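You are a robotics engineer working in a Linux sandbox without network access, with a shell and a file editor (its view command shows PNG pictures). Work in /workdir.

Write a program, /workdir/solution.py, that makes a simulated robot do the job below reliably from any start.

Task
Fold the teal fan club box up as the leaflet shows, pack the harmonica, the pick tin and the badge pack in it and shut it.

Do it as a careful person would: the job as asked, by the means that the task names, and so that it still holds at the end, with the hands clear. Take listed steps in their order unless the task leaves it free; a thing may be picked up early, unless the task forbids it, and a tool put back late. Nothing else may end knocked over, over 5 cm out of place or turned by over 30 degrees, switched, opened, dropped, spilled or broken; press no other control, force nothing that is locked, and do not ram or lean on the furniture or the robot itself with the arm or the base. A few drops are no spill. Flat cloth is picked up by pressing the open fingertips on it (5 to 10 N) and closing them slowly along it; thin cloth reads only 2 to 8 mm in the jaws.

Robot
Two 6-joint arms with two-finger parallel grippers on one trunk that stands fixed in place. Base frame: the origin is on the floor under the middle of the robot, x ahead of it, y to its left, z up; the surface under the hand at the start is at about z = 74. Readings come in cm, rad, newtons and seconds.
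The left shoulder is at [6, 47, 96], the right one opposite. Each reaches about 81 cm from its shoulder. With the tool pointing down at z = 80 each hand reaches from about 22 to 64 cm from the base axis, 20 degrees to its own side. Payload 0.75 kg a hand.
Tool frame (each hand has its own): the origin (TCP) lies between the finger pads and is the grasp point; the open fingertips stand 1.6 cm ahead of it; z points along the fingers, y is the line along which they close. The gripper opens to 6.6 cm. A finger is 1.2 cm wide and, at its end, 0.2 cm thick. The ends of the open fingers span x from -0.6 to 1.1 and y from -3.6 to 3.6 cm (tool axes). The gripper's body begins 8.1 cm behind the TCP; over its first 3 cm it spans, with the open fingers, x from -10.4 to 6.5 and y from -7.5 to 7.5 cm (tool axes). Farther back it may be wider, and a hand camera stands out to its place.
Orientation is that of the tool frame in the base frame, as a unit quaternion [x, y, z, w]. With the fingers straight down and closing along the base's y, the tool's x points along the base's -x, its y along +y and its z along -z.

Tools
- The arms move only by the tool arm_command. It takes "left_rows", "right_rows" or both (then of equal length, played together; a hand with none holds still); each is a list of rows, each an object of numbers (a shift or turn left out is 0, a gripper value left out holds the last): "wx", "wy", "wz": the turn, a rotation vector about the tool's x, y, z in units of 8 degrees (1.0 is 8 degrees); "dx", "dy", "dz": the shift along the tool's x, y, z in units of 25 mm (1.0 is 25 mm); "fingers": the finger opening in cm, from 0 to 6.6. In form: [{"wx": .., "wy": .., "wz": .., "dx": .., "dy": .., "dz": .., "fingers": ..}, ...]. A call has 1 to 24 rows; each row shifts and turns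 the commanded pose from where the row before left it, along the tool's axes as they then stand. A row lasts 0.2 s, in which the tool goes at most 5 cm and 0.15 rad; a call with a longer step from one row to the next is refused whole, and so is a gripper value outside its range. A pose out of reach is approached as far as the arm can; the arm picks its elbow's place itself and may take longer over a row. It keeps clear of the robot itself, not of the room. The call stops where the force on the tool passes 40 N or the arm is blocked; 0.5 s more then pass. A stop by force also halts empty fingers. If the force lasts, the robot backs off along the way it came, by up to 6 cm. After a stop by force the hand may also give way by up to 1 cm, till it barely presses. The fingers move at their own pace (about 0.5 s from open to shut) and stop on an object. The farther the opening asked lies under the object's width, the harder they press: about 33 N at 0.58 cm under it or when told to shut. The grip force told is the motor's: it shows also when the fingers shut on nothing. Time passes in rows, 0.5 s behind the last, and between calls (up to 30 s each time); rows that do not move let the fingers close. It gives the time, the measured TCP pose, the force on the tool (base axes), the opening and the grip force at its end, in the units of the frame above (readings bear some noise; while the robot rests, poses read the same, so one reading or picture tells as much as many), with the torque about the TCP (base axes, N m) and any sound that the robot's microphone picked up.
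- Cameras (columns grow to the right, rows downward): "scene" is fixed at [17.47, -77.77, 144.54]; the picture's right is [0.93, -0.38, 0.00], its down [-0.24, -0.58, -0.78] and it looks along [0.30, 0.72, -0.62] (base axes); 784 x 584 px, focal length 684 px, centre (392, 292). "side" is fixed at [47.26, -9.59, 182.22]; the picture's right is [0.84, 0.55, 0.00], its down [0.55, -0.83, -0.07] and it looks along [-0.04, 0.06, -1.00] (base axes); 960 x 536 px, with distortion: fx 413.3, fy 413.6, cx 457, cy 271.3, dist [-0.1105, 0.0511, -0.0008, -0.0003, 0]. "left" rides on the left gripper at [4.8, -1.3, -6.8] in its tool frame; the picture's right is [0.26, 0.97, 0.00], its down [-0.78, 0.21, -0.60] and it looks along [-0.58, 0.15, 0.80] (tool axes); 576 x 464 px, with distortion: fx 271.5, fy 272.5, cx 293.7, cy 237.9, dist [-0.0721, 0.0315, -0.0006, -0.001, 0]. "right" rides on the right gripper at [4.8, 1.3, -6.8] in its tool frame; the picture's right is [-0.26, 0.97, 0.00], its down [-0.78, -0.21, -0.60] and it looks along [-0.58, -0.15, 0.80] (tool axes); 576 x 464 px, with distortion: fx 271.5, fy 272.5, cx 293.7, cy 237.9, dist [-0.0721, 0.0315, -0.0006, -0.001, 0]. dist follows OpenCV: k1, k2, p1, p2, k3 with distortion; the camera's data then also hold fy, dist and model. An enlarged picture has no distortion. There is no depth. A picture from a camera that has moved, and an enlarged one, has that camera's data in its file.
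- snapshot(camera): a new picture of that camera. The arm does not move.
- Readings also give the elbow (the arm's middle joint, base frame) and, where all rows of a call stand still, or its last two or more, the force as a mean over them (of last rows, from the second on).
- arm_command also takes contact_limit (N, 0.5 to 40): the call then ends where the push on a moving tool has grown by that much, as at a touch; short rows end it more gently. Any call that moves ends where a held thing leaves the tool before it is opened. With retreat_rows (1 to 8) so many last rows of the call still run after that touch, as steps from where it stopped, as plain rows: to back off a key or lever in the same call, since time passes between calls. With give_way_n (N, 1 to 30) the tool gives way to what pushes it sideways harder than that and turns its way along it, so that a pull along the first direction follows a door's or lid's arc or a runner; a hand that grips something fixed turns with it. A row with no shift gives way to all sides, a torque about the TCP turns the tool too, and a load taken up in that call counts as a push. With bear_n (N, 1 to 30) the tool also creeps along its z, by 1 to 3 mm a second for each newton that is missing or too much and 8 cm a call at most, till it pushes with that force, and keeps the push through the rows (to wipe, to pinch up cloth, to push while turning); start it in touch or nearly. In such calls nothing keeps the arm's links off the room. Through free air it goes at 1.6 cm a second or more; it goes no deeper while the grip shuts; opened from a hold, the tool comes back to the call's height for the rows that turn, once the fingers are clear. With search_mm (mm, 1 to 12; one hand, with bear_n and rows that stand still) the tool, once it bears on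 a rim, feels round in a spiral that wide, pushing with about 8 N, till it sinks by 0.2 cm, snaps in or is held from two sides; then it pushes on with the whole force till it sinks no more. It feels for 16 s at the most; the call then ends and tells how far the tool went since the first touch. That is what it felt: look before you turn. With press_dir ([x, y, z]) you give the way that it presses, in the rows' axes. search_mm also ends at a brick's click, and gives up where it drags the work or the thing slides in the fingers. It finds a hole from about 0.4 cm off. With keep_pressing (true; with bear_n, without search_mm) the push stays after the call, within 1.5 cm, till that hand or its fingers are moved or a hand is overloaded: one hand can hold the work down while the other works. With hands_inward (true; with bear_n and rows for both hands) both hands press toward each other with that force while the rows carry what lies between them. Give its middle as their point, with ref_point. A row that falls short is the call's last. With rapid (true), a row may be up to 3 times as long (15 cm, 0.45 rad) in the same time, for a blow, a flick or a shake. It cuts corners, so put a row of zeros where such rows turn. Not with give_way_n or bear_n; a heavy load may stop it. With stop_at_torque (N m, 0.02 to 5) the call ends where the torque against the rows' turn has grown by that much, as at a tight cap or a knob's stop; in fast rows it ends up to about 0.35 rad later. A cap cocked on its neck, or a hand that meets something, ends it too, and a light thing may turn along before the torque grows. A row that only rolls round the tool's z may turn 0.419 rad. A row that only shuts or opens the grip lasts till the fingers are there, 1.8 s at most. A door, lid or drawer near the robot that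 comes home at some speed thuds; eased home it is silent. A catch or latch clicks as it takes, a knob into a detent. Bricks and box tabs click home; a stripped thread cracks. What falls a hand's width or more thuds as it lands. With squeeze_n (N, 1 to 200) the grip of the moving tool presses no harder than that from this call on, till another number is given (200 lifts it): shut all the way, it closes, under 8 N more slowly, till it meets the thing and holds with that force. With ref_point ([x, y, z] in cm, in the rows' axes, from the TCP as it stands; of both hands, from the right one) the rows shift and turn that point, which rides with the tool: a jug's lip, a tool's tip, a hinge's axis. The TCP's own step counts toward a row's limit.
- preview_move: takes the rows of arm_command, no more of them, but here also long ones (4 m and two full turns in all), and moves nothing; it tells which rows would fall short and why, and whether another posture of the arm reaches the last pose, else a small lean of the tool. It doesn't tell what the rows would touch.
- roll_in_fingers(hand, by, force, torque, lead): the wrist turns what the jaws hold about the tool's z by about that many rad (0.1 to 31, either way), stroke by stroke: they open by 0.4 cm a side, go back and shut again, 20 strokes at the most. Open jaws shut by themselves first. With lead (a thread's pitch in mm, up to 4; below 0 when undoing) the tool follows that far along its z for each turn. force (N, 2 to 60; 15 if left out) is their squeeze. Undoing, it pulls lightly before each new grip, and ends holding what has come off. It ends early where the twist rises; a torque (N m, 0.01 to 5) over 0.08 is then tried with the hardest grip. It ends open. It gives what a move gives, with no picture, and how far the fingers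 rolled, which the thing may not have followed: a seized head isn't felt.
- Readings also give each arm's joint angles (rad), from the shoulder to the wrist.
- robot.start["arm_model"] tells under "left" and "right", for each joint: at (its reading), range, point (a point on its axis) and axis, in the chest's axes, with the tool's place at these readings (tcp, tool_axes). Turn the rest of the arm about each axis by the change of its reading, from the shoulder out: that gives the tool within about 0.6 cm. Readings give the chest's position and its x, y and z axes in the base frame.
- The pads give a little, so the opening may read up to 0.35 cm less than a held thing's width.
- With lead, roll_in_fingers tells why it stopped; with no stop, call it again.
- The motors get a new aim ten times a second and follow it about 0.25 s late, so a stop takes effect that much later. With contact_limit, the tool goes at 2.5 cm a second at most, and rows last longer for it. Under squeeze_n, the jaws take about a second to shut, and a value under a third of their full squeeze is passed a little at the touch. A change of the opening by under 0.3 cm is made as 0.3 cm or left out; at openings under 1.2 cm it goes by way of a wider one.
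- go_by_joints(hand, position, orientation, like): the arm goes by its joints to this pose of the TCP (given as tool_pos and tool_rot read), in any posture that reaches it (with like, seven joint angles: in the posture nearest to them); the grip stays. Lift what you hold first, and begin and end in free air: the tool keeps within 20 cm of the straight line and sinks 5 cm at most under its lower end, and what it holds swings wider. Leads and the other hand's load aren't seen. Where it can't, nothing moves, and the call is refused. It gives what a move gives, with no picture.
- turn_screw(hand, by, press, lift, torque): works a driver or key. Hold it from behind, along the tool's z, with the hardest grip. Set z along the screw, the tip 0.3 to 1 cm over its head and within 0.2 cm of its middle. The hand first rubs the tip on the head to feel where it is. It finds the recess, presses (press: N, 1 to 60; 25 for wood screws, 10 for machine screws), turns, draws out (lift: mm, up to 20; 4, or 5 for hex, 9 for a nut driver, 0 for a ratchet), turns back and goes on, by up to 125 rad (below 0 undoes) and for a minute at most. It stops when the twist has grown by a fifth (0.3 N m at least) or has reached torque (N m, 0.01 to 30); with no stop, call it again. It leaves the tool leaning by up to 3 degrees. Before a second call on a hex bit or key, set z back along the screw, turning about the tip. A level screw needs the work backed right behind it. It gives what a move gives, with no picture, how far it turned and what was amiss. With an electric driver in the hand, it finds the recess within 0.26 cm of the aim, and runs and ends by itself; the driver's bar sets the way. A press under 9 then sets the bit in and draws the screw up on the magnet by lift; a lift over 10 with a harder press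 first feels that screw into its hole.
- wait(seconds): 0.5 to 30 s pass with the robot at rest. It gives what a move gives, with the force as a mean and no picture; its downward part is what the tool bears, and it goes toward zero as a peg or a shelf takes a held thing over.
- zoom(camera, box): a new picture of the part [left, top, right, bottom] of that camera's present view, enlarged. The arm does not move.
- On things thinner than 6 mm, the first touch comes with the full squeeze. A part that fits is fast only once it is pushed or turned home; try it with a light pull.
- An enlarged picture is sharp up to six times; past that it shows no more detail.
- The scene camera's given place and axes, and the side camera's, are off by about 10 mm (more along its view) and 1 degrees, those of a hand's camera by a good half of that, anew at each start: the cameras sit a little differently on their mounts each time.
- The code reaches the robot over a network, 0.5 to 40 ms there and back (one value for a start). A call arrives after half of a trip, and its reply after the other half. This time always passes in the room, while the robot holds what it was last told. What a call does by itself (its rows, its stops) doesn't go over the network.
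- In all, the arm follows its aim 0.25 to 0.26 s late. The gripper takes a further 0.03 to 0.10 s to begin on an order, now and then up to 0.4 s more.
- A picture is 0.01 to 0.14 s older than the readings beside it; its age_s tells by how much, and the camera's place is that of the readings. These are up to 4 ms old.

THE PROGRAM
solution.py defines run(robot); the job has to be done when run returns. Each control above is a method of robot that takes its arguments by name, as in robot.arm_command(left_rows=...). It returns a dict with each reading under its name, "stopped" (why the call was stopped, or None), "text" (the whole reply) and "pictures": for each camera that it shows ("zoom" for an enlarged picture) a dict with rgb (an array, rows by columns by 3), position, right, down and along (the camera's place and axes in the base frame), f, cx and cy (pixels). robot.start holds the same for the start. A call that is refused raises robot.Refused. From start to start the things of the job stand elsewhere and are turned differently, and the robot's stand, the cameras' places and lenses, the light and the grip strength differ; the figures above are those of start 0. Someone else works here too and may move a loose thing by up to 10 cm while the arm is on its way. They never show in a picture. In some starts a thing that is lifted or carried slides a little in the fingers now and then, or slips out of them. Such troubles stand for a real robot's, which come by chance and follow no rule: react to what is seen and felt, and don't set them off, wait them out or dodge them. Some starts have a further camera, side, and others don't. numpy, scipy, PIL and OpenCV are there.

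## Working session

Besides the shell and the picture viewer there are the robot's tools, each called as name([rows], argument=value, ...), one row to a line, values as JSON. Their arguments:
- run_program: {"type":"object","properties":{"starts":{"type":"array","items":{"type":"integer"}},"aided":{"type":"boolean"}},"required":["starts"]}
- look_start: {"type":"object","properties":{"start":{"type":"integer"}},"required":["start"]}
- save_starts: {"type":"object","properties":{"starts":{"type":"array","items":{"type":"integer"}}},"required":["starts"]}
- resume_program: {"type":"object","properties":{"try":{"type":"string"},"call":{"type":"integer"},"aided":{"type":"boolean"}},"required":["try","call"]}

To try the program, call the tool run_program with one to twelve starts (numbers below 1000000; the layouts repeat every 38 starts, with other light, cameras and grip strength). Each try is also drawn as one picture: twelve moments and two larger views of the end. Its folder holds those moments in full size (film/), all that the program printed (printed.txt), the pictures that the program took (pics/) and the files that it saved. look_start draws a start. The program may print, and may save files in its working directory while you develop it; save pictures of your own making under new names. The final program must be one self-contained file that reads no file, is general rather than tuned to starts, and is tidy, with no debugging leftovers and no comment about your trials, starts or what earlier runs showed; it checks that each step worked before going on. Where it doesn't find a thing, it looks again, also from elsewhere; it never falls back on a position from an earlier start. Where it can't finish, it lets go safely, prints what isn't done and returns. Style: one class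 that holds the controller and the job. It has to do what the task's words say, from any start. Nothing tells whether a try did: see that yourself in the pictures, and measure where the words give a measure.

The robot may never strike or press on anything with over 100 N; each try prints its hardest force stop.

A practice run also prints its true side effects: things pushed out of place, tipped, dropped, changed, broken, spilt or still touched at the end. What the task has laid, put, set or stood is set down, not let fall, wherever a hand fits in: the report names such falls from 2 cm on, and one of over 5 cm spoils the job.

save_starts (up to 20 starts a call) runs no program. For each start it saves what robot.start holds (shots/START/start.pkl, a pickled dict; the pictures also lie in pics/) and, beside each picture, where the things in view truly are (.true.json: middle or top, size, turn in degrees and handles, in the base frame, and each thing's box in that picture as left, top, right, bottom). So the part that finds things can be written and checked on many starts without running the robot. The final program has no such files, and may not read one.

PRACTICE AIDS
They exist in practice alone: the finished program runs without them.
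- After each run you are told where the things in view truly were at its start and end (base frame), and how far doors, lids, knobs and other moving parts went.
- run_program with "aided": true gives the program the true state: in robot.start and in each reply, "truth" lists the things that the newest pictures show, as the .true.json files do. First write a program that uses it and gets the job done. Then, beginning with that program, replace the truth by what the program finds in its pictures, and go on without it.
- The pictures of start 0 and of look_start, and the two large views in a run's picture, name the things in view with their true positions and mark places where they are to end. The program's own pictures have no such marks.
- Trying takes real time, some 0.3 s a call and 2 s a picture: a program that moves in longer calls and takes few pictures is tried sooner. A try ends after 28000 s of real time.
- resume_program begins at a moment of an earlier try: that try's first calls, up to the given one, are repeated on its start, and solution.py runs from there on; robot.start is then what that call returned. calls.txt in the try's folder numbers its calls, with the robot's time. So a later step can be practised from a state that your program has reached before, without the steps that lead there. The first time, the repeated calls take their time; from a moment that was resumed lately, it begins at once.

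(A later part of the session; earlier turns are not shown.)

```bash
cd /workdir && sed -n 1,420p src/c_job.py
```

```text
    # ------------------------------------------------------------ looking

    def look(self, camera):
        picture = self.snap(camera)
        if not self.correct(picture):
            raise Hitch("the box is not as expected")
        return picture

    def tip(self, hand, side=0):
        """Box-frame place of the fingertip on that side of the tool, or of the point between both."""
        return carry(inverse(self.box()) @ self.tool(hand), (0.25, side * self.width(hand) / 2, TIP))

    def clear_height(self, start, end):
        """The height at which a TCP passes over the card from one place to another."""
        own = self.frames()[EDGE_PANEL]
        card = np.einsum("nij,nj->ni", own[:, :3, :3], EDGE_PLACE) + own[:, :3, 3]
        gaps = np.linalg.norm(card[:, None, :2] - np.linspace(start, end, 12)[:, :2], axis=2).min(1)
        return np.max(card[gaps < 7, 2] + 2.2, initial=TABLE + 9) + TIP

    def hop(self, hand, pose, fingers=None):
        """Go to a pose by way of a height that is clear of the box."""
        way = [self.tool(hand), pose.copy()]
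        height = self.clear_height(way[0][:3, 3], pose[:3, 3])
        if np.linalg.norm(way[0][:2, 3] - pose[:2, 3]) < 1 and abs(rotvec(way[0][:3, :3] @ pose[:3, :3].T)).max() < 0.1:
            way = []
        else:
            self.learnt[hand] = np.zeros((2, 6))
        for point in way:
            point[2, 3] = max(point[2, 3], height)
        self.move(hand, way + [pose], fingers=fingers, rest=1)

    def park(self, hand):
        sign = 1 if hand == "left" else -1
        home, high = frame(attitude((0, 0), -20 * sign), (30, 32 * sign, 100)), self.tool(hand)
        if np.linalg.norm(high[:3, 3] - home[:3, 3]) > 3:
            high[2, 3] = max(high[2, 3], TABLE + 16, self.clear_height(high[:3, 3], home[:3, 3]))
            self.move(hand, [high, home])
            self.synchronise(hand)

    def inspect(self, hand, spot, spin, lean=(0, 0), height=11):
        self.hop(hand, self.place((*spot, height), lean, spin), OPEN)
        return self.look(hand)

    def measure(self, hand, names, views):
        """Look from one view (spot, spin, lean, height) after another till these folds have been seen."""
        for spot, spin, lean, height in views:
            if self.reaches(hand, self.place((*spot, height), lean, spin)):
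                self.inspect(hand, spot, spin, lean, height)
                if max(map(self.doubt, names), default=0) < 4:
                    return True
        return False

    def reaching_lean(self, hand, spot):
        """The lean with which a hand reaches a spot of the box."""
        away = (carry(self.box(), (*spot, 0)) - self.arms[hand]["points"][0])[:2] @ self.box()[:2, :2]
        return unit(away) * np.clip(2 * (np.linalg.norm(away) - 47), 0, 28)

    def survey(self, panel, names):
        """See a panel from several sides, with either hand, till these folds have been seen."""
        middle = carry(self.frames()[NAMES.index(panel)], (*PANELS[panel][3].mean(0), 0))
        height, middle = self.clear_height(middle, middle) - TABLE + 1, carry(inverse(self.box()), middle)[:2]
        for hand, other in (HANDS[::-1], HANDS):
            self.park(other)
            spots = [(middle + 2 * polar(spin), spin) for spin in (-90, 90, 0, 180, 45, -45)]
            if self.measure(hand, names, [(spot, spin, self.reaching_lean(hand, spot), height) for spot, spin in spots]):
                return True
        return False

    def study(self, hand, views):
        """Learn an arm's errors by seeing the box from several postures."""
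        x, y = self.state[:2]
        for ahead, aside, z, lean, spin in views:
            pose = frame(attitude(lean, spin), (np.clip(x + ahead, 30, 42), y + aside, z))
            if self.reaches(hand, pose):
                self.move(hand, [pose], fingers=OPEN, rest=2)
                self.look(hand)
        self.sight_fingers(self.snap(hand))

    def find_blank(self):
        pictures = [self.label(name, self.robot.start["pictures"][name]) for name in self.fixed_cameras + list(HANDS)]
        self.locate_box(pictures, np.arange(-84, 85, 3))
        for picture in pictures:
            self.correct(picture)
        for hand in HANDS:
            self.synchronise(hand)

    def study_right(self):
        self.park("left")
        self.study("right", [(-6, -6, 88, (0, 0), 0), (-6, 4, 86, (15, 15), -60), (-4, -12, 84, (25, -10), 40),
                             (-8, -2, 84, (-10, 20), 110), (-4, -14, 88, (0, 0), 170), (-8, 6, 83, (0, 30), 60)])

    def study_left(self):
        self.bring(40, -21)
        self.park("right")
        self.study("left", [(-8, 22, 90, (5, -10), -50), (-4, 20, 87, (25, -20), 20), (-8, 18, 86, (0, -35), -100),
                            (-8, 20, 88, (15, -15), -170), (-8, 16, 85, (30, -25), -50)])
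        self.park("left")

    # ------------------------------------------------------------ holding and moving the box

    def bear_on(self, hand, pose, press):
        """Come down onto the card with the tool at pose, and bear on it."""
        self.move(hand, [frame(origin=0.6 * Z) @ pose], pace=1.5, rest=1)
        self.settle(hand, 0.15)
        self.pin(hand, pose, press)

    def hold_down(self, hand, spot, lean, spin):
        """Pin the box to the table with the shut fingers, as hard as the force limit safely allows."""
        if not self.holding[hand]:
            self.hop(hand, self.place((*spot, 6), lean, spin), 0)
            self.look(hand)
            self.bear_on(hand, self.place((*spot, 0.25), lean, spin), 10)
            pose, press = self.holding[hand]
            self.pin(hand, pose, press + np.clip(27 - self.load(hand), -5, 12))

    def lift_off(self, hand, height=8):
        pose = self.tool(hand)
        self.move(hand, [frame(origin=0.6 * Z) @ pose], pace=0.5)
        self.move(hand, [frame(origin=height * Z) @ pose])

    def draw_back(self, hand, length=8):
        self.move(hand, [self.tool(hand) @ frame(origin=-length * Z)], 1.5)

    def slide(self, goal):
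        """Press the open right fingertips on the floor and slide the blank near a place."""
        for attempt in range(6):
            lean = self.reaching_lean("right", (0, -4))
            self.inspect("right", (0, -4), 90, lean, 7)
            start, way = self.state[BOX].copy(), goal - self.state[:2]
            self.note("slide")
            if np.linalg.norm(way) < 2 + attempt / 2:
                return
            hold = self.place((0, -4, 0.15), lean, 90)
            self.bear_on("right", hold, 8)
            landed = self.tool("right")[:2, 3]
            shares = np.linspace(0, 1, 9)[1:, None] ** (1, 0.6 if way[1] < 0 else 1.6)
            self.move("right", [frame(origin=(*share * way, 0)) @ hold for share in shares], 1.0,
                      press=8, push=6 * unit(way) @ self.box()[:2, :2], rest=1, may_stop=True)
            self.state[:2] = start[:2] + self.tool("right")[:2, 3] - landed
            self.note("slid")
            self.loosen_box(1.2, 5)
            self.lift_off("right", 4)
        raise Hitch("the blank could not be slid into reach")

    def panel(self, name, angles):
        """A panel's frame within the box frame, with some fold angles changed."""
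        state = self.state.copy()
        for crease, angle in angles.items():
            state[3 + CREASES.index(crease)] = angle
        return inverse(self.box()) @ self.frames(state)[NAMES.index(name)]

    def on_panel(self, name, angles, point, spin):
        """The pose in which the jaws lie along a panel, the fingertips at a point of the flat blank."""
        upright = rot(PANELS[name][2], -90) @ attitude((0, 0), spin)
        return self.box() @ self.panel(name, angles) @ frame(upright, (*point, 0)) @ frame(origin=(-0.25, 0, -TIP))

    def on_side(self, name, angle=87):
        return self.on_panel(name, {name: angle}, (SIGN[name] * 10.5, -0.5), 90)

    def pinch_side(self, name, squeeze):
        """From just above a standing side, take it between the right jaws.  Gives the pose in the box frame."""
        hold = self.on_side(name)
        self.move("right", [hold], 1.5, rest=1)
        self.settle("right")
        self.grip("right", 0, 6, squeeze_n=squeeze)
        return inverse(self.box()) @ hold

    def view_side(self, name):
        self.hop("right", frame(origin=6 * Z) @ self.on_side(name), OPEN)
        self.look("right")

    def steer(self, goal, name):
        """Pinch a standing side with the right hand and bring the box to a place."""
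        for attempt in range(6):
            self.view_side(name)
            start = self.state[BOX].copy()
            if (abs(goal - start) < np.multiply((0.8, 0.8, 2.5), 1 + attempt / 3)).all():
                return
            hold = self.pinch_side(name, 25)
            shares = np.linspace(0, 1, 9)[1:, None] ** (1, 0.6 if goal[1] < start[1] else 1.6, 1)
            self.move("right", [self.box(start + share * (goal - start)) @ hold for share in shares], 1.0, rest=2)
            self.settle("right", 0.2)
            self.note("steered")
            self.state[BOX] = goal
            self.loosen_box(0.8, 3)
            self.grip("right", 4)
            self.lift_off("right", 5)
        raise Hitch("the box could not be brought into reach")

    def bring(self, x, y):
        """Bring the box to a place where the hands can work on it; once a side stands, square to the robot."""
        if (abs((x, y, 0) - self.state[BOX]) < (1.3, 1.3, 4)).all():
            return
        for hand in HANDS:
            if self.holding[hand]:
                self.lift_off(hand, 9)
        self.park("left")
        standing = [name for name in SIDES if self.fold(name) > 55]
        if standing:
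            self.steer(np.array([x, y, 0]), standing[0])
        else:
            self.slide(np.array([x, y]))

    # ------------------------------------------------------------ folding with one hand

    def astride(self, spot, out, spin, roll, width):
        """The pose with the inner fingertip on a spot; a positive roll lifts the finger that lies towards out."""
        inner = -np.sign(polar(spin + 90) @ out)
        part = (0.25, inner * (width / 2 + 0.25 * (roll > 0)), TIP)
        return self.place((*(spot - 0.25 * (roll > 0) * out), self.ground - 0.004 * max(roll, 0)), roll * out, spin, part)

    def land_astride(self, spot, out, spin, tilt, opening, aside=0):
        """Set one right fingertip on the card and the other beyond the panel that is to be folded."""
        def above(height):
            return frame(origin=height * Z) @ self.astride(spot + aside * out, out, spin, tilt, opening)

        self.ground = 0.15
        self.hop("right", above(4 + 2 * aside), opening)
        self.look("right")
        if aside:
            self.move("right", [above(2.5)], 1.5)
        self.bear_on("right", self.astride(spot, out, spin, tilt, opening), 10)
        self.ground = np.clip(self.tip("right", -np.sign(polar(spin + 90) @ out))[2], -0.4, 0.5)

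    def bear_astride(self, spot, out, spin, roll, width, pace, fingers=None, **options):
        """Move astride while the inner fingertip pins the card, and keep the push well under the force limit."""
        arrived = self.move("right", [self.astride(spot, out, spin, roll, width)], pace, fingers, 1,
                            press=10, push=-4 * out, firm=True, may_stop=True, **options)
        self.ground += np.clip((self.load("right") - 21) / 45, -0.15, 0.25) if arrived else 0.2

    def pinch_and_roll(self, out, spin, span, angle, most, limit):
        """Shut the jaws on a panel's edge, roll about the inner fingertip and let go.  Gives the angle reached."""
        inner = -np.sign(polar(spin + 90) @ out)
        opening, squeeze = (span - 0.5) * (angle < 4), 6 if angle < 25 else 12
        self.grip("right", opening, 7, squeeze_n=squeeze)
        self.note("closed")
        spot, width = self.tip("right", inner)[:2], self.width("right")
        if self.squeeze("right") < 2 or width < 0.12:
            return None
        angle = 82 if width < 1 else max(angle + 6, np.degrees(np.arccos(min(1, width / span))))
        roll = np.clip(limit - angle, 5, most)
        self.bear_astride(spot, out, spin, 0, width, 0.8)
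        self.grip("right", opening, 2, squeeze_n=squeeze + 3)
        self.bear_astride(spot, out, spin, roll, width, 0.8)
        self.note("rolled")
        if self.squeeze("right") < 2 or self.width("right") < 0.12:
            angle = None
        spot, width = self.tip("right", inner)[:2] + 0.25 * out, self.width("right")
        wide = min(OPEN, max(width + 1, span * polar(springback((angle or 0) + roll))[0] + 1.5))
        self.move("right", [self.astride(spot, out, spin, roll / 2, width)], 1.2, press=8, may_stop=True)
        self.move("right", [self.astride(spot, out, spin, max(0, roll / 2 - 4), wide), self.astride(spot, out, spin, 0, wide)],
                  1.2, wide, press=8, may_stop=True)
        return angle and angle + roll

    def let_go_and_see(self, name, angle, spread, crease, out, spin):
        self.loosen_box(1.2, 3)
        self.expect(name, angle, spread)
        self.lift_off("right")
        self.synchronise("right")
        across, beyond = np.degrees(np.arctan2(out[1], out[0])), crease + 4 * out
        views = [(crease - 4 * out, spin, (0, 0), 11), (beyond, across, self.reaching_lean("right", beyond), 10)]
        self.measure("right", [name], views[::1 if angle > 45 else -1] + [(crease - 7 * out, spin, 15 * out, 11)])
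        self.note("seen " + name)
        self.est()

    def ratchet(self, name, crease, out, spin, span, goal, inset, station):
        """With the right hand alone, work a panel up off the table till it rests at about goal degrees or more."""
        for tilt in (-2.2, -2.8, -1.7, -2.2, -3.4, -2.2, -1.2, -2.8, -2.2, -4):
            if self.doubt(name) < 4 and self.fold(name) > goal - 4:
                return
            if np.linalg.norm(self.state[:2] - station) > 4:
                self.bring(*station)
            angle = self.fold(name)
            self.land_astride(crease - inset * out, out, spin, tilt * (angle < 4), min(OPEN, span + inset + 0.5))
            for most in (24, 48, 48, 48, 48)[int(angle >= 4):]:
                reached = self.pinch_and_roll(out, spin, span, angle, most, goal / 0.6 + 30)
                angle = springback(reached) if reached else angle
                if not reached or angle >= goal:
                    break
            self.grip("right", OPEN)
            self.let_go_and_see(name, angle, 14, crease, out, spin)
        raise Hitch(f"the {name} panel could not be raised")

    def crimp(self, name, crease, out, span, least):
        """With one fingertip pinning the card, bend a standing panel right over with the other, and hold it there."""
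        spot, aside = crease - 0.88 * span * out, 0.25 * span
        self.land_astride(spot, out, 90, 0, OPEN, aside)
        for roll in (12, 30):
            self.bear_astride(spot, out, 90, roll, OPEN, 1.0)
        self.note("leant")
        for opening in np.linspace(5.9, least, 8):
            self.bear_astride(spot, out, 90, 30, opening, 0.3, opening, squeeze_n=12)
            self.note("crimp", "right", opening < least + 0.1)
            if self.squeeze("right") > 5 and opening < 0.75 * span:
                break
        self.dwell()
        self.ground += 0.3
        for opening in (4.5, OPEN):
            self.move("right", [self.astride(spot, out, 90, 12 * (OPEN - opening), opening)], 0.8, opening, may_stop=True)
        self.let_go_and_see(name, 78, 7, crease, out, 90)

    def stand_up(self, name, crease, span, station):
        """Fold a side or a wing till it stays nearly upright."""
        out = np.sign(crease) * (1, 0)
        for tries, good in enumerate((82, 82, 79, 77, 75)):
            if self.doubt(name) < 4 and self.fold(name) > good:
                return
            self.bring(*station)
            self.ratchet(name, crease, out, 90, span, 56, 1.1, station)
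            self.crimp(name, crease, out, span, (0.47 if name in SIDES else 0.43) * span - 0.25 * min(tries, 2))
        raise Hitch(f"the {name} panel does not stay upright")

    def raise_sides(self):
        """The side that is the easier to reach comes first; by it the box is then turned square."""
        for name in SIDES[::1 if self.state[2] > 12 else -1]:
            x = 40 if name == "near" else 36 + 0.12 * max(0, -self.state[2])
            self.stand_up(name, np.array([8.15 * SIGN[name], 0]), 5.0, (x, -21.5))

    def raise_wing(self, side):
        self.stand_up(side + " wing", np.array([7.82 * SIGN[side], -21.5]), 4.05, (40.5, -11))

    def crease_inner_wall(self):
        self.bring(40, -21)
        self.ratchet("inner", np.array([0.5, 14.32]), Y[:2], 0, 4.78, 31, 0.3, (40, -21))

    def crease_flap(self):
        self.bring(40.5, -11)
        self.ratchet("flap", np.array([0, -29.8]), -Y[:2], 0, 4.15, 55, 1.1, (40.5, -11))

    def straighten(self, name):
        """Pinch a side and bring it back upright."""
        self.view_side(name)
        self.pinch_side(name, 15)
        self.move("right", [self.on_side(name, 99)], 0.8, rest=2)
        self.grip("right", 3)
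        self.lift_off("right", 7)
        self.note("straight")
        self.loosen_box(0.4, 1.5)
        self.expect(name, 81, 4)

    # ------------------------------------------------------------ folding with both hands

    def touching(self, panel, point, depth, lean, spin, finger=0, opening=0):
        """The pose in which the last depth cm of a finger (0: both, shut) touch a panel's outer face, the tip over point."""
        normal = attitude(lean, spin).T @ panel[:3, 2]
        corners = np.array([(a * (0.5 + 0.37 * t), b, -t) for t in (0, depth) for a in (-1, 1)
                            for b in (np.multiply((0.1 * t, 0.2 + 0.44 * t), finger) if finger else
                                      np.multiply((-1, 1), 0.2 + 0.44 * t))])
        return self.place(carry(panel, (*point, -HALF - (corners @ normal).max())), lean, spin,
                          (0.25, finger * opening / 2, TIP))

    def fold_ear(self, side, end):
        """Push an ear round with one fingertip, low down so that its side stays upright."""
        name, sign, way, opening = f"{side} {end} ear", SIGN[side], SIGN[end], 3.4
        if end == "back":
            hand, tries, rest = "right", (141, 146, 150), 60
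            views = [((sign * 5, -5), -90, (0, 12), 11), ((sign * 2, -3), -90, (10 * sign, 12), 11)]
        else:
            hand, tries, rest = "left", (143, 147, 151), 52
            views = [((sign * 5, 13), 20, (15, -28), 11), ((sign * 3, 15), 90, (15, -28), 11)]

        def at(angle):
            stretch = np.interp(angle, (35, 85), (0, 1)) * (name == "far front ear")
            return self.touching(self.panel(name, {name: angle}), (sign * (9.0 + stretch), way * 12.7), 2.5,
                                 (15 * stretch, -34 * way), -90 * way + sign * way * np.clip(angle - 100, 0, 33), sign * way, opening)

        for last in tries:
            first = self.fold(name)
            aside = 1.8 * self.box()[:3, :3] @ (polar(first) * (sign, way) @ [X, Y])
            self.hop(hand, frame(origin=8 * Z + aside) @ at(first), opening)
            self.look(hand)
            self.move(hand, [frame(origin=5 * Z + aside) @ at(first)], 1.5, rest=1)
            self.settle(hand, 0.2)
            self.move(hand, [frame(origin=aside) @ at(first)], 1.5, rest=1)
            self.move(hand, [at(angle) for angle in np.linspace(first, last, 13)], 1.0, rest=1)
            self.dwell()
            self.note("pushed", hand)
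            self.move(hand, [at(angle) for angle in np.linspace(last, 45, 5)[1:]], 1.5)
            self.lift_off(hand, 7)
            self.loosen_box(0.3, 1.5)
            self.expect(name, 55, 20)
            self.expect(side, self.fold(side), 3)
            seen = self.measure(hand, [name], views)
            self.note("ear", hand)
            self.est()
            if seen and self.fold(name) > rest:
                return
        raise Hitch(f"the {name} does not stay folded in")

    def fold_ears(self, end):
        """One hand pins the box while the other folds both ears at one end."""
        if end == "back":
            self.bring(39, -20)
            self.hop("right", self.place((0, -10, 14), (0, 10), -90))
            self.hold_down("left", (0, 11.2), (12, -30), 0)
        else:
            self.bring(35.5, -20)
            self.hold_down("right", (0, -4), (0, 20), -90)
        for side in SIDES:
            if self.doubt(f"{side} {end} ear") > 4 or self.fold(f"{side} {end} ear") < 70:
                self.fold_ear(side, end)
        self.lift_off("left" if end == "back" else "right", 9)
        self.park("left")

    def jaw(self, v, w, lean, opening, side):
        """The left hand's pose, jaws across the front wall, with the inner (side -1) or outer fingertip at v, w."""
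        return self.place((0, v, w), (0, -lean), 0, (0.25, side * opening / 2, TIP))

    def raise_front(self):
        """Take the inner wall by its faces and lift the front wall with it, then push that upright from behind."""
        def on_arc(front):
            return (8.66, 0) + 5.66 * polar(front) + 2.8 * polar(54)

        self.bring(35.5, -20)
        self.hold_down("right", (0, -3), (0, 25), -90)
        self.hop("left", self.jaw(*on_arc(0) + 8 * polar(54), 36, 0, 0), OPEN)
        self.look("left")
        self.move("left", [self.jaw(*on_arc(0), 36, 0, 0)], 1.2, 5.4, 1)
        self.grip("left", 0, 6, squeeze_n=14)
```

```bash
cd /workdir && sed -n 420,860p src/c_job.py
```

```text
        self.grip("left", 0, 6, squeeze_n=14)
        self.note("pinched", "left")
        self.move("left", [self.jaw(*on_arc(front), 36, 0, 0) for front in range(10, 61, 10)], 0.8, rest=1)
        self.note("lifted", "left")
        arc = [self.jaw(*(8.66, 0) + 4.0 * polar(angle), 36, OPEN, 1) for angle in range(15, 106, 10)]
        self.grip("left", 3, 1)
        self.move("left", [self.jaw(v, w, 36, OPEN, 1) for v, w in ((17.5, 4), (17, 1.4), (14.5, 0.8))], 1.2, OPEN)
        self.move("left", arc, 1.0, rest=1)
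        self.note("up", "left")
        self.move("left", arc[:1:-1] + [self.jaw(*(8.66, 0) + 16 * polar(42), 36, OPEN, 1)], 1.5)
        self.lift_off("right", 4)
        self.expect("front", 45, 12)
        self.expect("inner", 32, 10)
        self.expect("top", 2, 2)
        for side in SIDES:
            self.expect(side, self.fold(side) - 4, 6)
            self.expect(side + " front ear", 82, 4)
        seen = self.measure("left", ["front", "inner"], [((-3, 19), 0, (15, -25), 11), ((3, 19), 90, (10, -25), 11)])
        self.note("raised", "left")
        self.est()
        if not seen or self.fold("front") < 30:
            raise Hitch("the front wall does not stay up")

    def roll_inner_wall(self):
        """Roll the inner wall over the ears with one left fingertip, while the other stays behind the front wall."""
        def spot(top, inner):
            return carry(self.panel("inner", {"front": 90, "top": top, "inner": inner}), (0, 18.1, -HALF))[1:]

        def jaw(tip, lean, opening):
            return self.place((-3.6, *tip), (0, -lean), 0, (0.25, -opening / 2, TIP))

        self.hold_down("right", (4.2, -2.5), (0, 20), -90)
        self.hop("left", jaw((17, 11), 42, 4.2), 4.2)
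        self.look("left")
        self.est()
        self.move("left", [jaw((15.5, 7), 42, 4.2)], 1.0, rest=1)
        self.settle("left", 0.15)
        self.move("left", [jaw(tip, 42, 4.2) for tip in ((9, 6.7), (7.6, 6.5), (6.3, 5.9))], 0.6, rest=1)
        self.note("over", "left")
        for angles in ((8, 88), (11, 100), (11, 116), (22, 120), (35, 120), (47, 121), (56, 121)):
            tip = spot(*angles)
            span = (9.2, 1.4) - tip
            lean, opening = np.clip(np.degrees(np.arctan2(-span[1], span[0])), 0, 42), min(5.3, np.linalg.norm(span))
            self.move("left", [jaw(tip, lean, opening)], 0.6, opening, 2, 3, squeeze_n=200, may_stop=True)
            self.note(f"roll {angles}", "left", angles in ((8, 88), (11, 100), (35, 120)))
        self.move("left", [jaw((7.75, 1.5), 0, 1.2)], 0.6, 1.2, 2, may_stop=True)
        self.expect_front(89.5, 52, 122, 2)
        self.loosen_box(0.2, 0.6)

    def expect_front(self, front, top, inner, spread):
        for name, angle in (("front", front), ("top", top), ("inner", inner)):
            self.expect(name, angle, spread)
        for side in SIDES:
            self.expect(side, 88.5 if front > 85 else 83, min(spread, 4))
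            self.expect(side + " front ear", 89.6 if front > 85 else 83, min(spread, 4))

    def press_tabs(self, pinch, v, push):
        """Bear on the top of the front wall with the right hand, and thrust the pinched walls down with the left."""
        def ridge(w):
            return self.place((6.8, v, w), (-19, 13), -90)

        def stroke(depth, press):
            self.move("left", [pinch @ frame(origin=depth * Z)], 0.3, rest=2, press=press, may_stop=True)
            self.note(f"stroke {depth}", "left")

        self.move("right", [self.place((7, 3, 8), (-19, 13), -90)], fingers=OPEN, rest=2)
        self.look("right")
        self.grip("right", 0)
        for w in (7, 6.2):
            self.move("right", [ridge(w)], 1.5, rest=1)
        self.settle("right")
        for press in (3, 12, 20):
            self.move("right", [ridge(5.1)], 0.5, rest=2, press=press, push=(0, -press / 5), may_stop=True)
            self.note(f"press {press}")
        if self.tip("right")[2] < 4.4:
            return
        self.dwell()
        for depth, press in ((1.0, push), (-0.3, 0), (1.2, push + 2)):
            if not self.clicks:
                stroke(depth, press)
        if not self.clicks:
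            self.move("right", [ridge(5.1)], 0.5, rest=2, press=35, push=(0, -5), may_stop=True)
            self.note("shove")
        if self.clicks:
            self.grip("left", 3)
            self.move("right", [ridge(5.0)], 0.5, rest=2, press=20, push=(0, -4), may_stop=True)
            self.dwell()
            self.draw_back("left", 6)
            self.note("seated")

    def lock_front(self):
        """Roll the inner wall in, pinch it against the ears, and press its tabs into their slots."""
        if self.clicks:
            return
        self.bring(35, -11.5)
        for side in SIDES:
            self.straighten(side)
        self.checkpoint("straight")
        self.roll_inner_wall()
        try:
            pinch = self.place((-3.4, 8.35, 2.7), (33, 0), 0)
            self.move("left", [pinch], 0.6, rest=2, may_stop=True)
            self.lift_off("right", 7)
            for v, squeeze, push in ((8.12, 8, 12), (7.85, 6, 13), (8.4, 10, 14), (8.1, 14, 15)):
                self.grip("left", 0, 4, squeeze_n=squeeze)
                self.pin("left", pinch, 4)
                self.note("pinched", "left")
                self.press_tabs(pinch, v, push)
                self.draw_back("right", 3)
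                if self.clicks:
                    break
        finally:
            self.expect_front(*((89.5, 92, 87.5, 1.5) if self.clicks else (51, 38, 67, 4.5)))
            self.loosen_box(0.6, 1.5)
        self.withdraw()
        self.note("locked")
        if not self.clicks:
            raise Hitch("the tabs did not click into their slots")

    def raise_back(self):
        """Take the flap by its faces and swing the lid and the back wall up with it."""
        def at(back):
            flap = np.interp(back, (0, 50, 88), (first, 66, 30))
            return self.on_panel("flap", {"back": back, "lid": back / 11, "flap": flap}, (-2, -31.8), 0)

        self.bring(35, -10)
        self.park("right")
        self.hold_down("left", (0, 0), (5, -20), 0)
        first = self.fold("flap")
        self.hop("right", at(0) @ frame(origin=-5 * Z), 4.5)
        self.look("right")
        first = self.fold("flap")
        self.move("right", [at(0)], 1.5, rest=1)
        self.settle("right")
        self.grip("right", 0, 6, squeeze_n=14)
        self.move("right", [at(back) for back in np.linspace(0, 88, 13)[1:]], 1.2, rest=1)
        self.dwell()
        self.note("lifted")
        self.move("right", [at(back) for back in np.linspace(88, 50, 5)[1:]], 1.5, rest=1)
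        self.grip("right", 5)
        self.draw_back("right", 6)
        self.expect("back", 33, 7)
        self.expect("lid", 15, 7)
        self.expect("flap", first - 3, 3)
        for side in SIDES:
            self.expect(side + " back ear", self.fold(side + " back ear"), 3)
        self.lift_off("left", 10)
        seen = self.survey("lid", ["back", "lid"])
        self.note("back")
        self.est()
        if not seen or self.fold("back") + self.fold("lid") < 25:
            raise Hitch("the lid does not stay up")

    def shut(self):
        """Swing the lid over with the right hand, tuck the flap in with the left, and press the lid home."""
        def on_lid(back, lid, reach=9.0):
            lean = np.interp(back + lid, (50, 110, 160), (30, 20, 15))
            return self.touching(self.panel("lid", {"back": back, "lid": lid}), (0, -13.66 - reach), 1.8, (0, lean), -90)

        def tip(v, w):
            return self.place((0, v, w), (0, -42), 0)

        self.bring(35, -10)
        for name in ("back", "lid"):
            self.expect(name, self.fold(name), 6)
        self.survey("lid", ["back", "lid"])
        self.note("lid seen")
        self.est()
        self.hop("left", tip(11, 10), OPEN)
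        self.look("left")
        self.move("left", [tip(8.3, 8)], 1.5, 0)
        self.bear_on("left", tip(8.3, 5.3), 10)
        self.note("ridge", "left")
        back, lid = self.fold("back"), self.fold("lid")
        self.hop("right", frame(origin=-2.5 * self.box()[:3, 1]) @ on_lid(back, lid, 14.3), OPEN)
        for pose in ((back, lid, 14.3), (max(back, 50), max(lid, 20), 14.3), (65, max(lid, 25), 14.3),
                     (80, max(lid, 28), 14), (88, max(lid, 31), 11), (90, max(lid, 40))):
            self.move("right", [on_lid(*pose)], 1.2, rest=1)
        self.note("lid 40")
        self.move("left", [tip(8.6, 6), tip(10.5, 5.6), tip(9.2, 3)], 1.0)
        self.move("right", [on_lid(90, lid) for lid in (47, 54, 62, 70)], 0.6, rest=1)
        self.note("lid 70")
        self.move("left", [tip(12, 4), tip(12, 7.5), tip(9, 7.5), tip(6.8, 7.2)], 0.8, rest=1)
        self.note("tucked", "left")
        self.move("right", [on_lid(90, 75), on_lid(90, 80)], 0.4, rest=1)
        self.note("lid 80")
        self.move("left", [tip(12, 7)], 1.0)
        self.move("right", [on_lid(90, 90)], 0.5, rest=1, press=6)
        self.dwell()
        self.lift_off("right", 8)
        self.lift_off("left", 6)
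        self.note("shut")
        self.park("left")
        for name, angle, spread in (("back", 90, 2), ("lid", 89, 2), ("flap", 90, 0.5), ("near wing", 90, 0.5), ("far wing", 90, 0.5)):
            self.expect(name, angle, spread)
        self.loosen_box(1, 2)
        self.inspect("right", (0, -2), -90, (0, 10), 14)
        self.est()
        if self.fold("lid") < 84:
            raise Hitch("the lid does not stay shut")

    # ------------------------------------------------------------ the gifts

    def spot_gift(self, name, picture, near=None):
        """Fit a gift to a picture of the left camera, anywhere on the table or within 3 cm of a place."""
        pose, wood = self.camera(picture), self.wood[picture["camera"]]
        if near is None:
            evidence = np.maximum(0, gift_evidence(name, from_above(picture, pose, TABLE + 2.2), wood))
            yaws, top = np.arange(0, 180, 10), gift_corners(name, np.zeros(4))[None, :4]
            scores = np.array([silhouette_score(evidence, top, Z, yaw) for yaw in yaws])
            best, row, column = np.unravel_index(scores.argmax(), scores.shape)
            near = *MAP_XY[row, column], TABLE + BOARD / 2, yaws[best]
        evidence = gift_evidence(name, picture["smooth"], wood)

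        def shown(place):
            return covered(evidence, project(picture, pose, gift_corners(name, place)))

        place = np.array(near, float)
        sight = place[:3] - pose[:3, 3]
        steps = np.array([(1, 0, 0, 0), (0, 1, 0, 0), (*sight / sight[2], 0), (0, 0, 0, 12)])
        for size in (1, 1, 1, 0.5, 0.5, 0.25, 0.25, 0.25, 0.12, 0.12, 0.06):
            for step in steps * size:
                choices = [choice for choice in (place, place + step, place - step) if -0.3 < choice[2] - TABLE < BOARD + 0.3]
                place = max(choices, key=lambda choice: shown(choice).sum())
        corners = gift_corners(name, place)
        own, around = shown(place), covered(evidence, project(picture, pose, 1.5 * corners - 0.5 * corners.mean(0)))
        whole = in_view(picture, project(picture, pose, corners)).sum() >= 6
        if whole and (own > 0).mean() > 0.5 and (around > 0).sum() < 1.3 * (own > 0).sum():
            return place
        return None

    def find_gift(self, name):
        """Look for a gift from above, from one place after another."""
        last = [self.gifts[name][:2] - (6, 0)] if name in self.gifts else []
        for x, y in last + [(36, 22), (42, 12), (42, 34), (30, 8), (30, 36), (32, -2), (50, 22)]:
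            for spin in (0, -60):
                pose = frame(attitude((-12, -10 * (y < 5)), spin), (np.clip(x, 30, 48), np.clip(y, -2, 42), 98))
                if self.reaches("left", pose):
                    self.hop("left", pose, OPEN)
                    place = self.spot_gift(name, self.snap("left"))
                    if place is not None:
                        return place
        raise Hitch(f"the {name} was not found")

    def gift_grasp(self, name, place, tilt):
        """The left hand's pose on a gift that rests at place on one of its long edges, tilted by tilt."""
        rise = GIFTS[name][0][1] / 2 * abs(polar(tilt)[1])
        return (frame(rot(Z, place[3]) @ rot(X, tilt), place[:3] + rise * Z) @ frame(rot(Y, 16) @ DOWN, 0.55 * Z)
                @ frame(origin=(-0.25, 0, -TIP)))

    def choose_grasp(self, name, place):
        """The way round (added to its yaw) and the least tilt with which the left hand reaches a gift."""
        def stretch(turned):
            wrist = carry(self.gift_grasp(name, place + (0, 0, 0, turned), 0), (0, 0, -20))
            return abs(np.linalg.norm(wrist - self.arms["left"]["points"][1]) - 40)

        for tilt in (0, 8, -8, 16, -16, 24, -24, 32, -32):
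            for turned in sorted((0, 180), key=stretch):
                grasp = self.gift_grasp(name, place + (0, 0, 0, turned), tilt)
                if all(self.reaches("left", frame(origin=height * Z) @ grasp) for height in (0, 9.2)):
                    return turned, tilt
        raise Hitch(f"the {name} is out of reach")

    def holds(self, name):
        return self.squeeze("left") > 3 and abs(self.width("left") - GIFTS[name][0][1]) < 0.7

    def hover(self, name):
        """Come to rest with the open left fingers just over a gift, following it if it is moved meanwhile."""
        heights = []
        for _ in range(10):
            if not heights:
                place = self.gifts[name] = self.find_gift(name)
                turned, tilt = self.choose_grasp(name, place)
                place, heights = place + (0, 0, 0, turned), [8, 4.5, 2.7]
            place[2] = TABLE + BOARD
            self.hop("left", frame(origin=heights[0] * Z) @ self.gift_grasp(name, place, tilt), OPEN)
            if len(heights) == 1:
                self.settle("left", 0.15)
            aimed, place = place, self.spot_gift(name, self.snap("left"), place)
            self.note(f"{name} at {place}", "left")
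            if place is None:
                heights = []
            elif len(heights) > 1:
                heights.pop(0)
            elif np.linalg.norm((place - aimed)[:2]) < 0.5:
                return place, tilt
        raise Hitch(f"the {name} does not lie still")

    def fetch(self, name):
        """Feel for what a gift lies on, take it across its width with the left hand and lift it over the walls."""
        def at(underside):
            return self.gift_grasp(name, np.array([*place[:2], underside, place[3]]), tilt)

        place, tilt = self.hover(name)
        self.move("left", [at(TABLE + BOARD + 2)], 0.8, min(OPEN, GIFTS[name][0][1] + 1.3), 2)
        for underside in TABLE + np.array([1.7, 0.7, 0, -0.6, -1.1]):
            self.move("left", [at(underside)], 0.6, rest=1)
            if self.lag("left")[2] < -0.45:
                break
        underside -= self.lag("left")[2] - 0.45
        self.note(f"felt {underside:.2f}", "left")
        if underside > TABLE + BOARD + 0.7:
            raise Hitch(f"the fingers did not get down beside the {name}")
        self.move("left", [at(underside)], 0.6, rest=1)
        self.grip("left", 0, 6, squeeze_n=22)
        self.note("gripped", "left")
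        if not self.holds(name):
            raise Hitch(f"the {name} was not gripped")
        self.fetched_at = at(underside)
        self.learnt["left"] = np.zeros((2, 6))
        self.move("left", [at(underside + 2)], 0.6)
        self.move("left", [at(TABLE + 10)], 1.5)

    def packed(self, name, place):
        u, v, _ = carry(inverse(self.box()), gift_corners(name, place)).T
        return abs(u).max() < 7.4 and -8.2 < v.min() and v.max() < 7

    def view_floor(self):
        return self.inspect("left", (-2, 5), 90, (5, -12), 14)

    def pack(self, name):
        """Carry a gift into its place in the box and see that it lies there."""
        def slot():
            u, v, yaw = GIFTS[name][1]
            return np.array([*carry(self.box(), (u, v, HALF)), self.state[2] + yaw])

        def above(height):
            return frame(origin=height * Z) @ self.gift_grasp(name, slot(), GIFTS[name][2])

        self.bring(35, -10)
        self.park("right")
        if name not in self.gifts or not self.packed(name, self.gifts[name]):
            self.fetch(name)
            self.move("left", [above(10)], 2.0, rest=1)
            self.look("left")
            self.move("left", [above(6.5)], rest=1)
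            self.settle("left", 0.15)
            self.note("over", "left")
            if not self.holds(name):
                raise Hitch(f"the {name} slipped out of the fingers")
            self.move("left", [above(-0.15)], 0.8, rest=1, may_stop=True)
            self.note("down", "left")
            self.fetched_at, self.gifts[name] = None, slot()
            self.grip("left", GIFTS[name][0][1] + 0.8, 4)
            self.draw_back("left", 8)
            self.loosen_box(0.3, 1)
        picture = self.view_floor()
        place = self.spot_gift(name, picture, self.gifts.pop(name))
        place = self.spot_gift(name, picture) if place is None else place
        self.note(f"{name} lies at {place}", "left")
        if place is not None:
            self.gifts[name] = place
        if place is None or not self.packed(name, place):
            raise Hitch(f"the {name} does not lie in the box")

    # ------------------------------------------------------------ the job

    def withdraw(self):
        """Let go safely and take both hands clear."""
        if self.fetched_at is not None and self.squeeze("left") > 3 and self.width("left") > 1.5:
            pose, self.fetched_at = self.fetched_at, None
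            self.hop("left", pose)
        self.fetched_at = None
        for hand in HANDS:
            if self.tool(hand)[2, 3] < TABLE + 24:
                self.grip(hand, min(OPEN, max(4.5, self.width(hand) + 1)))
                self.draw_back(hand, 7)
            self.synchronise(hand)
        for hand in HANDS:
            self.park(hand)

    def recover(self, creases):
        """Withdraw, find the box again and measure anew the folds that were being worked on."""
        self.withdraw()
        for name in creases:
            self.expect(name, self.fold(name), 18)
        view = frame(attitude((-10, 0), 0), (np.clip(self.state[0] - 6, 30, 40), np.clip(self.state[1], -30, -8), 103))
        self.move("right", [view], fingers=OPEN, rest=2)
        pictures = [self.snap(name) for name in self.fixed_cameras + ["right"]]
        self.locate_box(pictures, self.state[2] + np.arange(-45, 46, 3))
        for picture in pictures:
            self.correct(picture, search=False)
        self.survey("floor", [])
        for name in creases:
            if self.doubt(name) > 4:
                self.survey(SEARCHED_WITH.get(name, name), [name])
        self.note("recovered")
        self.est()

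    def plan(self):
        """The steps: what each is called, what does it, its arguments, and the creases that it works on."""
        yield "see the blank", self.study_right, (), []
        yield "fold up the sides", self.raise_sides, (), SIDES
        yield "see the box with the left hand", self.study_left, (), []
        yield "crease the inner wall", self.crease_inner_wall, (), ["inner"]
        for end in ("back", "front"):
            yield f"fold in the {end} ears", self.fold_ears, (end,), [f"{side} {end} ear" for side in SIDES]
        yield "raise the front wall", self.raise_front, (), ["front", "inner"]
        yield "lock the front wall", self.lock_front, (), ["front", "inner"]
        yield "fold the flap", self.crease_flap, (), ["flap"]
        for side in ("far", "near"):
            yield f"fold the {side} wing", self.raise_wing, (side,), [side + " wing"]
        yield "raise the back wall", self.raise_back, (), ["back", "lid"]
        for name in GIFTS:
            yield f"pack the {name}", self.pack, (name,), []
        yield "shut the lid", self.shut, (), ["back", "lid"]

    def attempt(self, title, step, arguments, creases):
        for tries in range(4):
            try:
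                if tries:
                    self.recover(creases)
                return step(*arguments)
            except (Hitch, self.robot.Refused) as hitch:
                print(f"{title}: {hitch}")
                self.note("hitch")
        raise Trouble

    def run(self):
        steps = list(self.plan())
        try:
            self.find_blank()
            while steps:
                self.attempt(*steps[0])
                steps.pop(0)
        except (Trouble, self.robot.Refused):
            print("Not done:", "; ".join(step[0] for step in steps))
        try:
            self.withdraw()
        except (Trouble, self.robot.Refused) as trouble:
            print("The hands could not be parked:", trouble)
```

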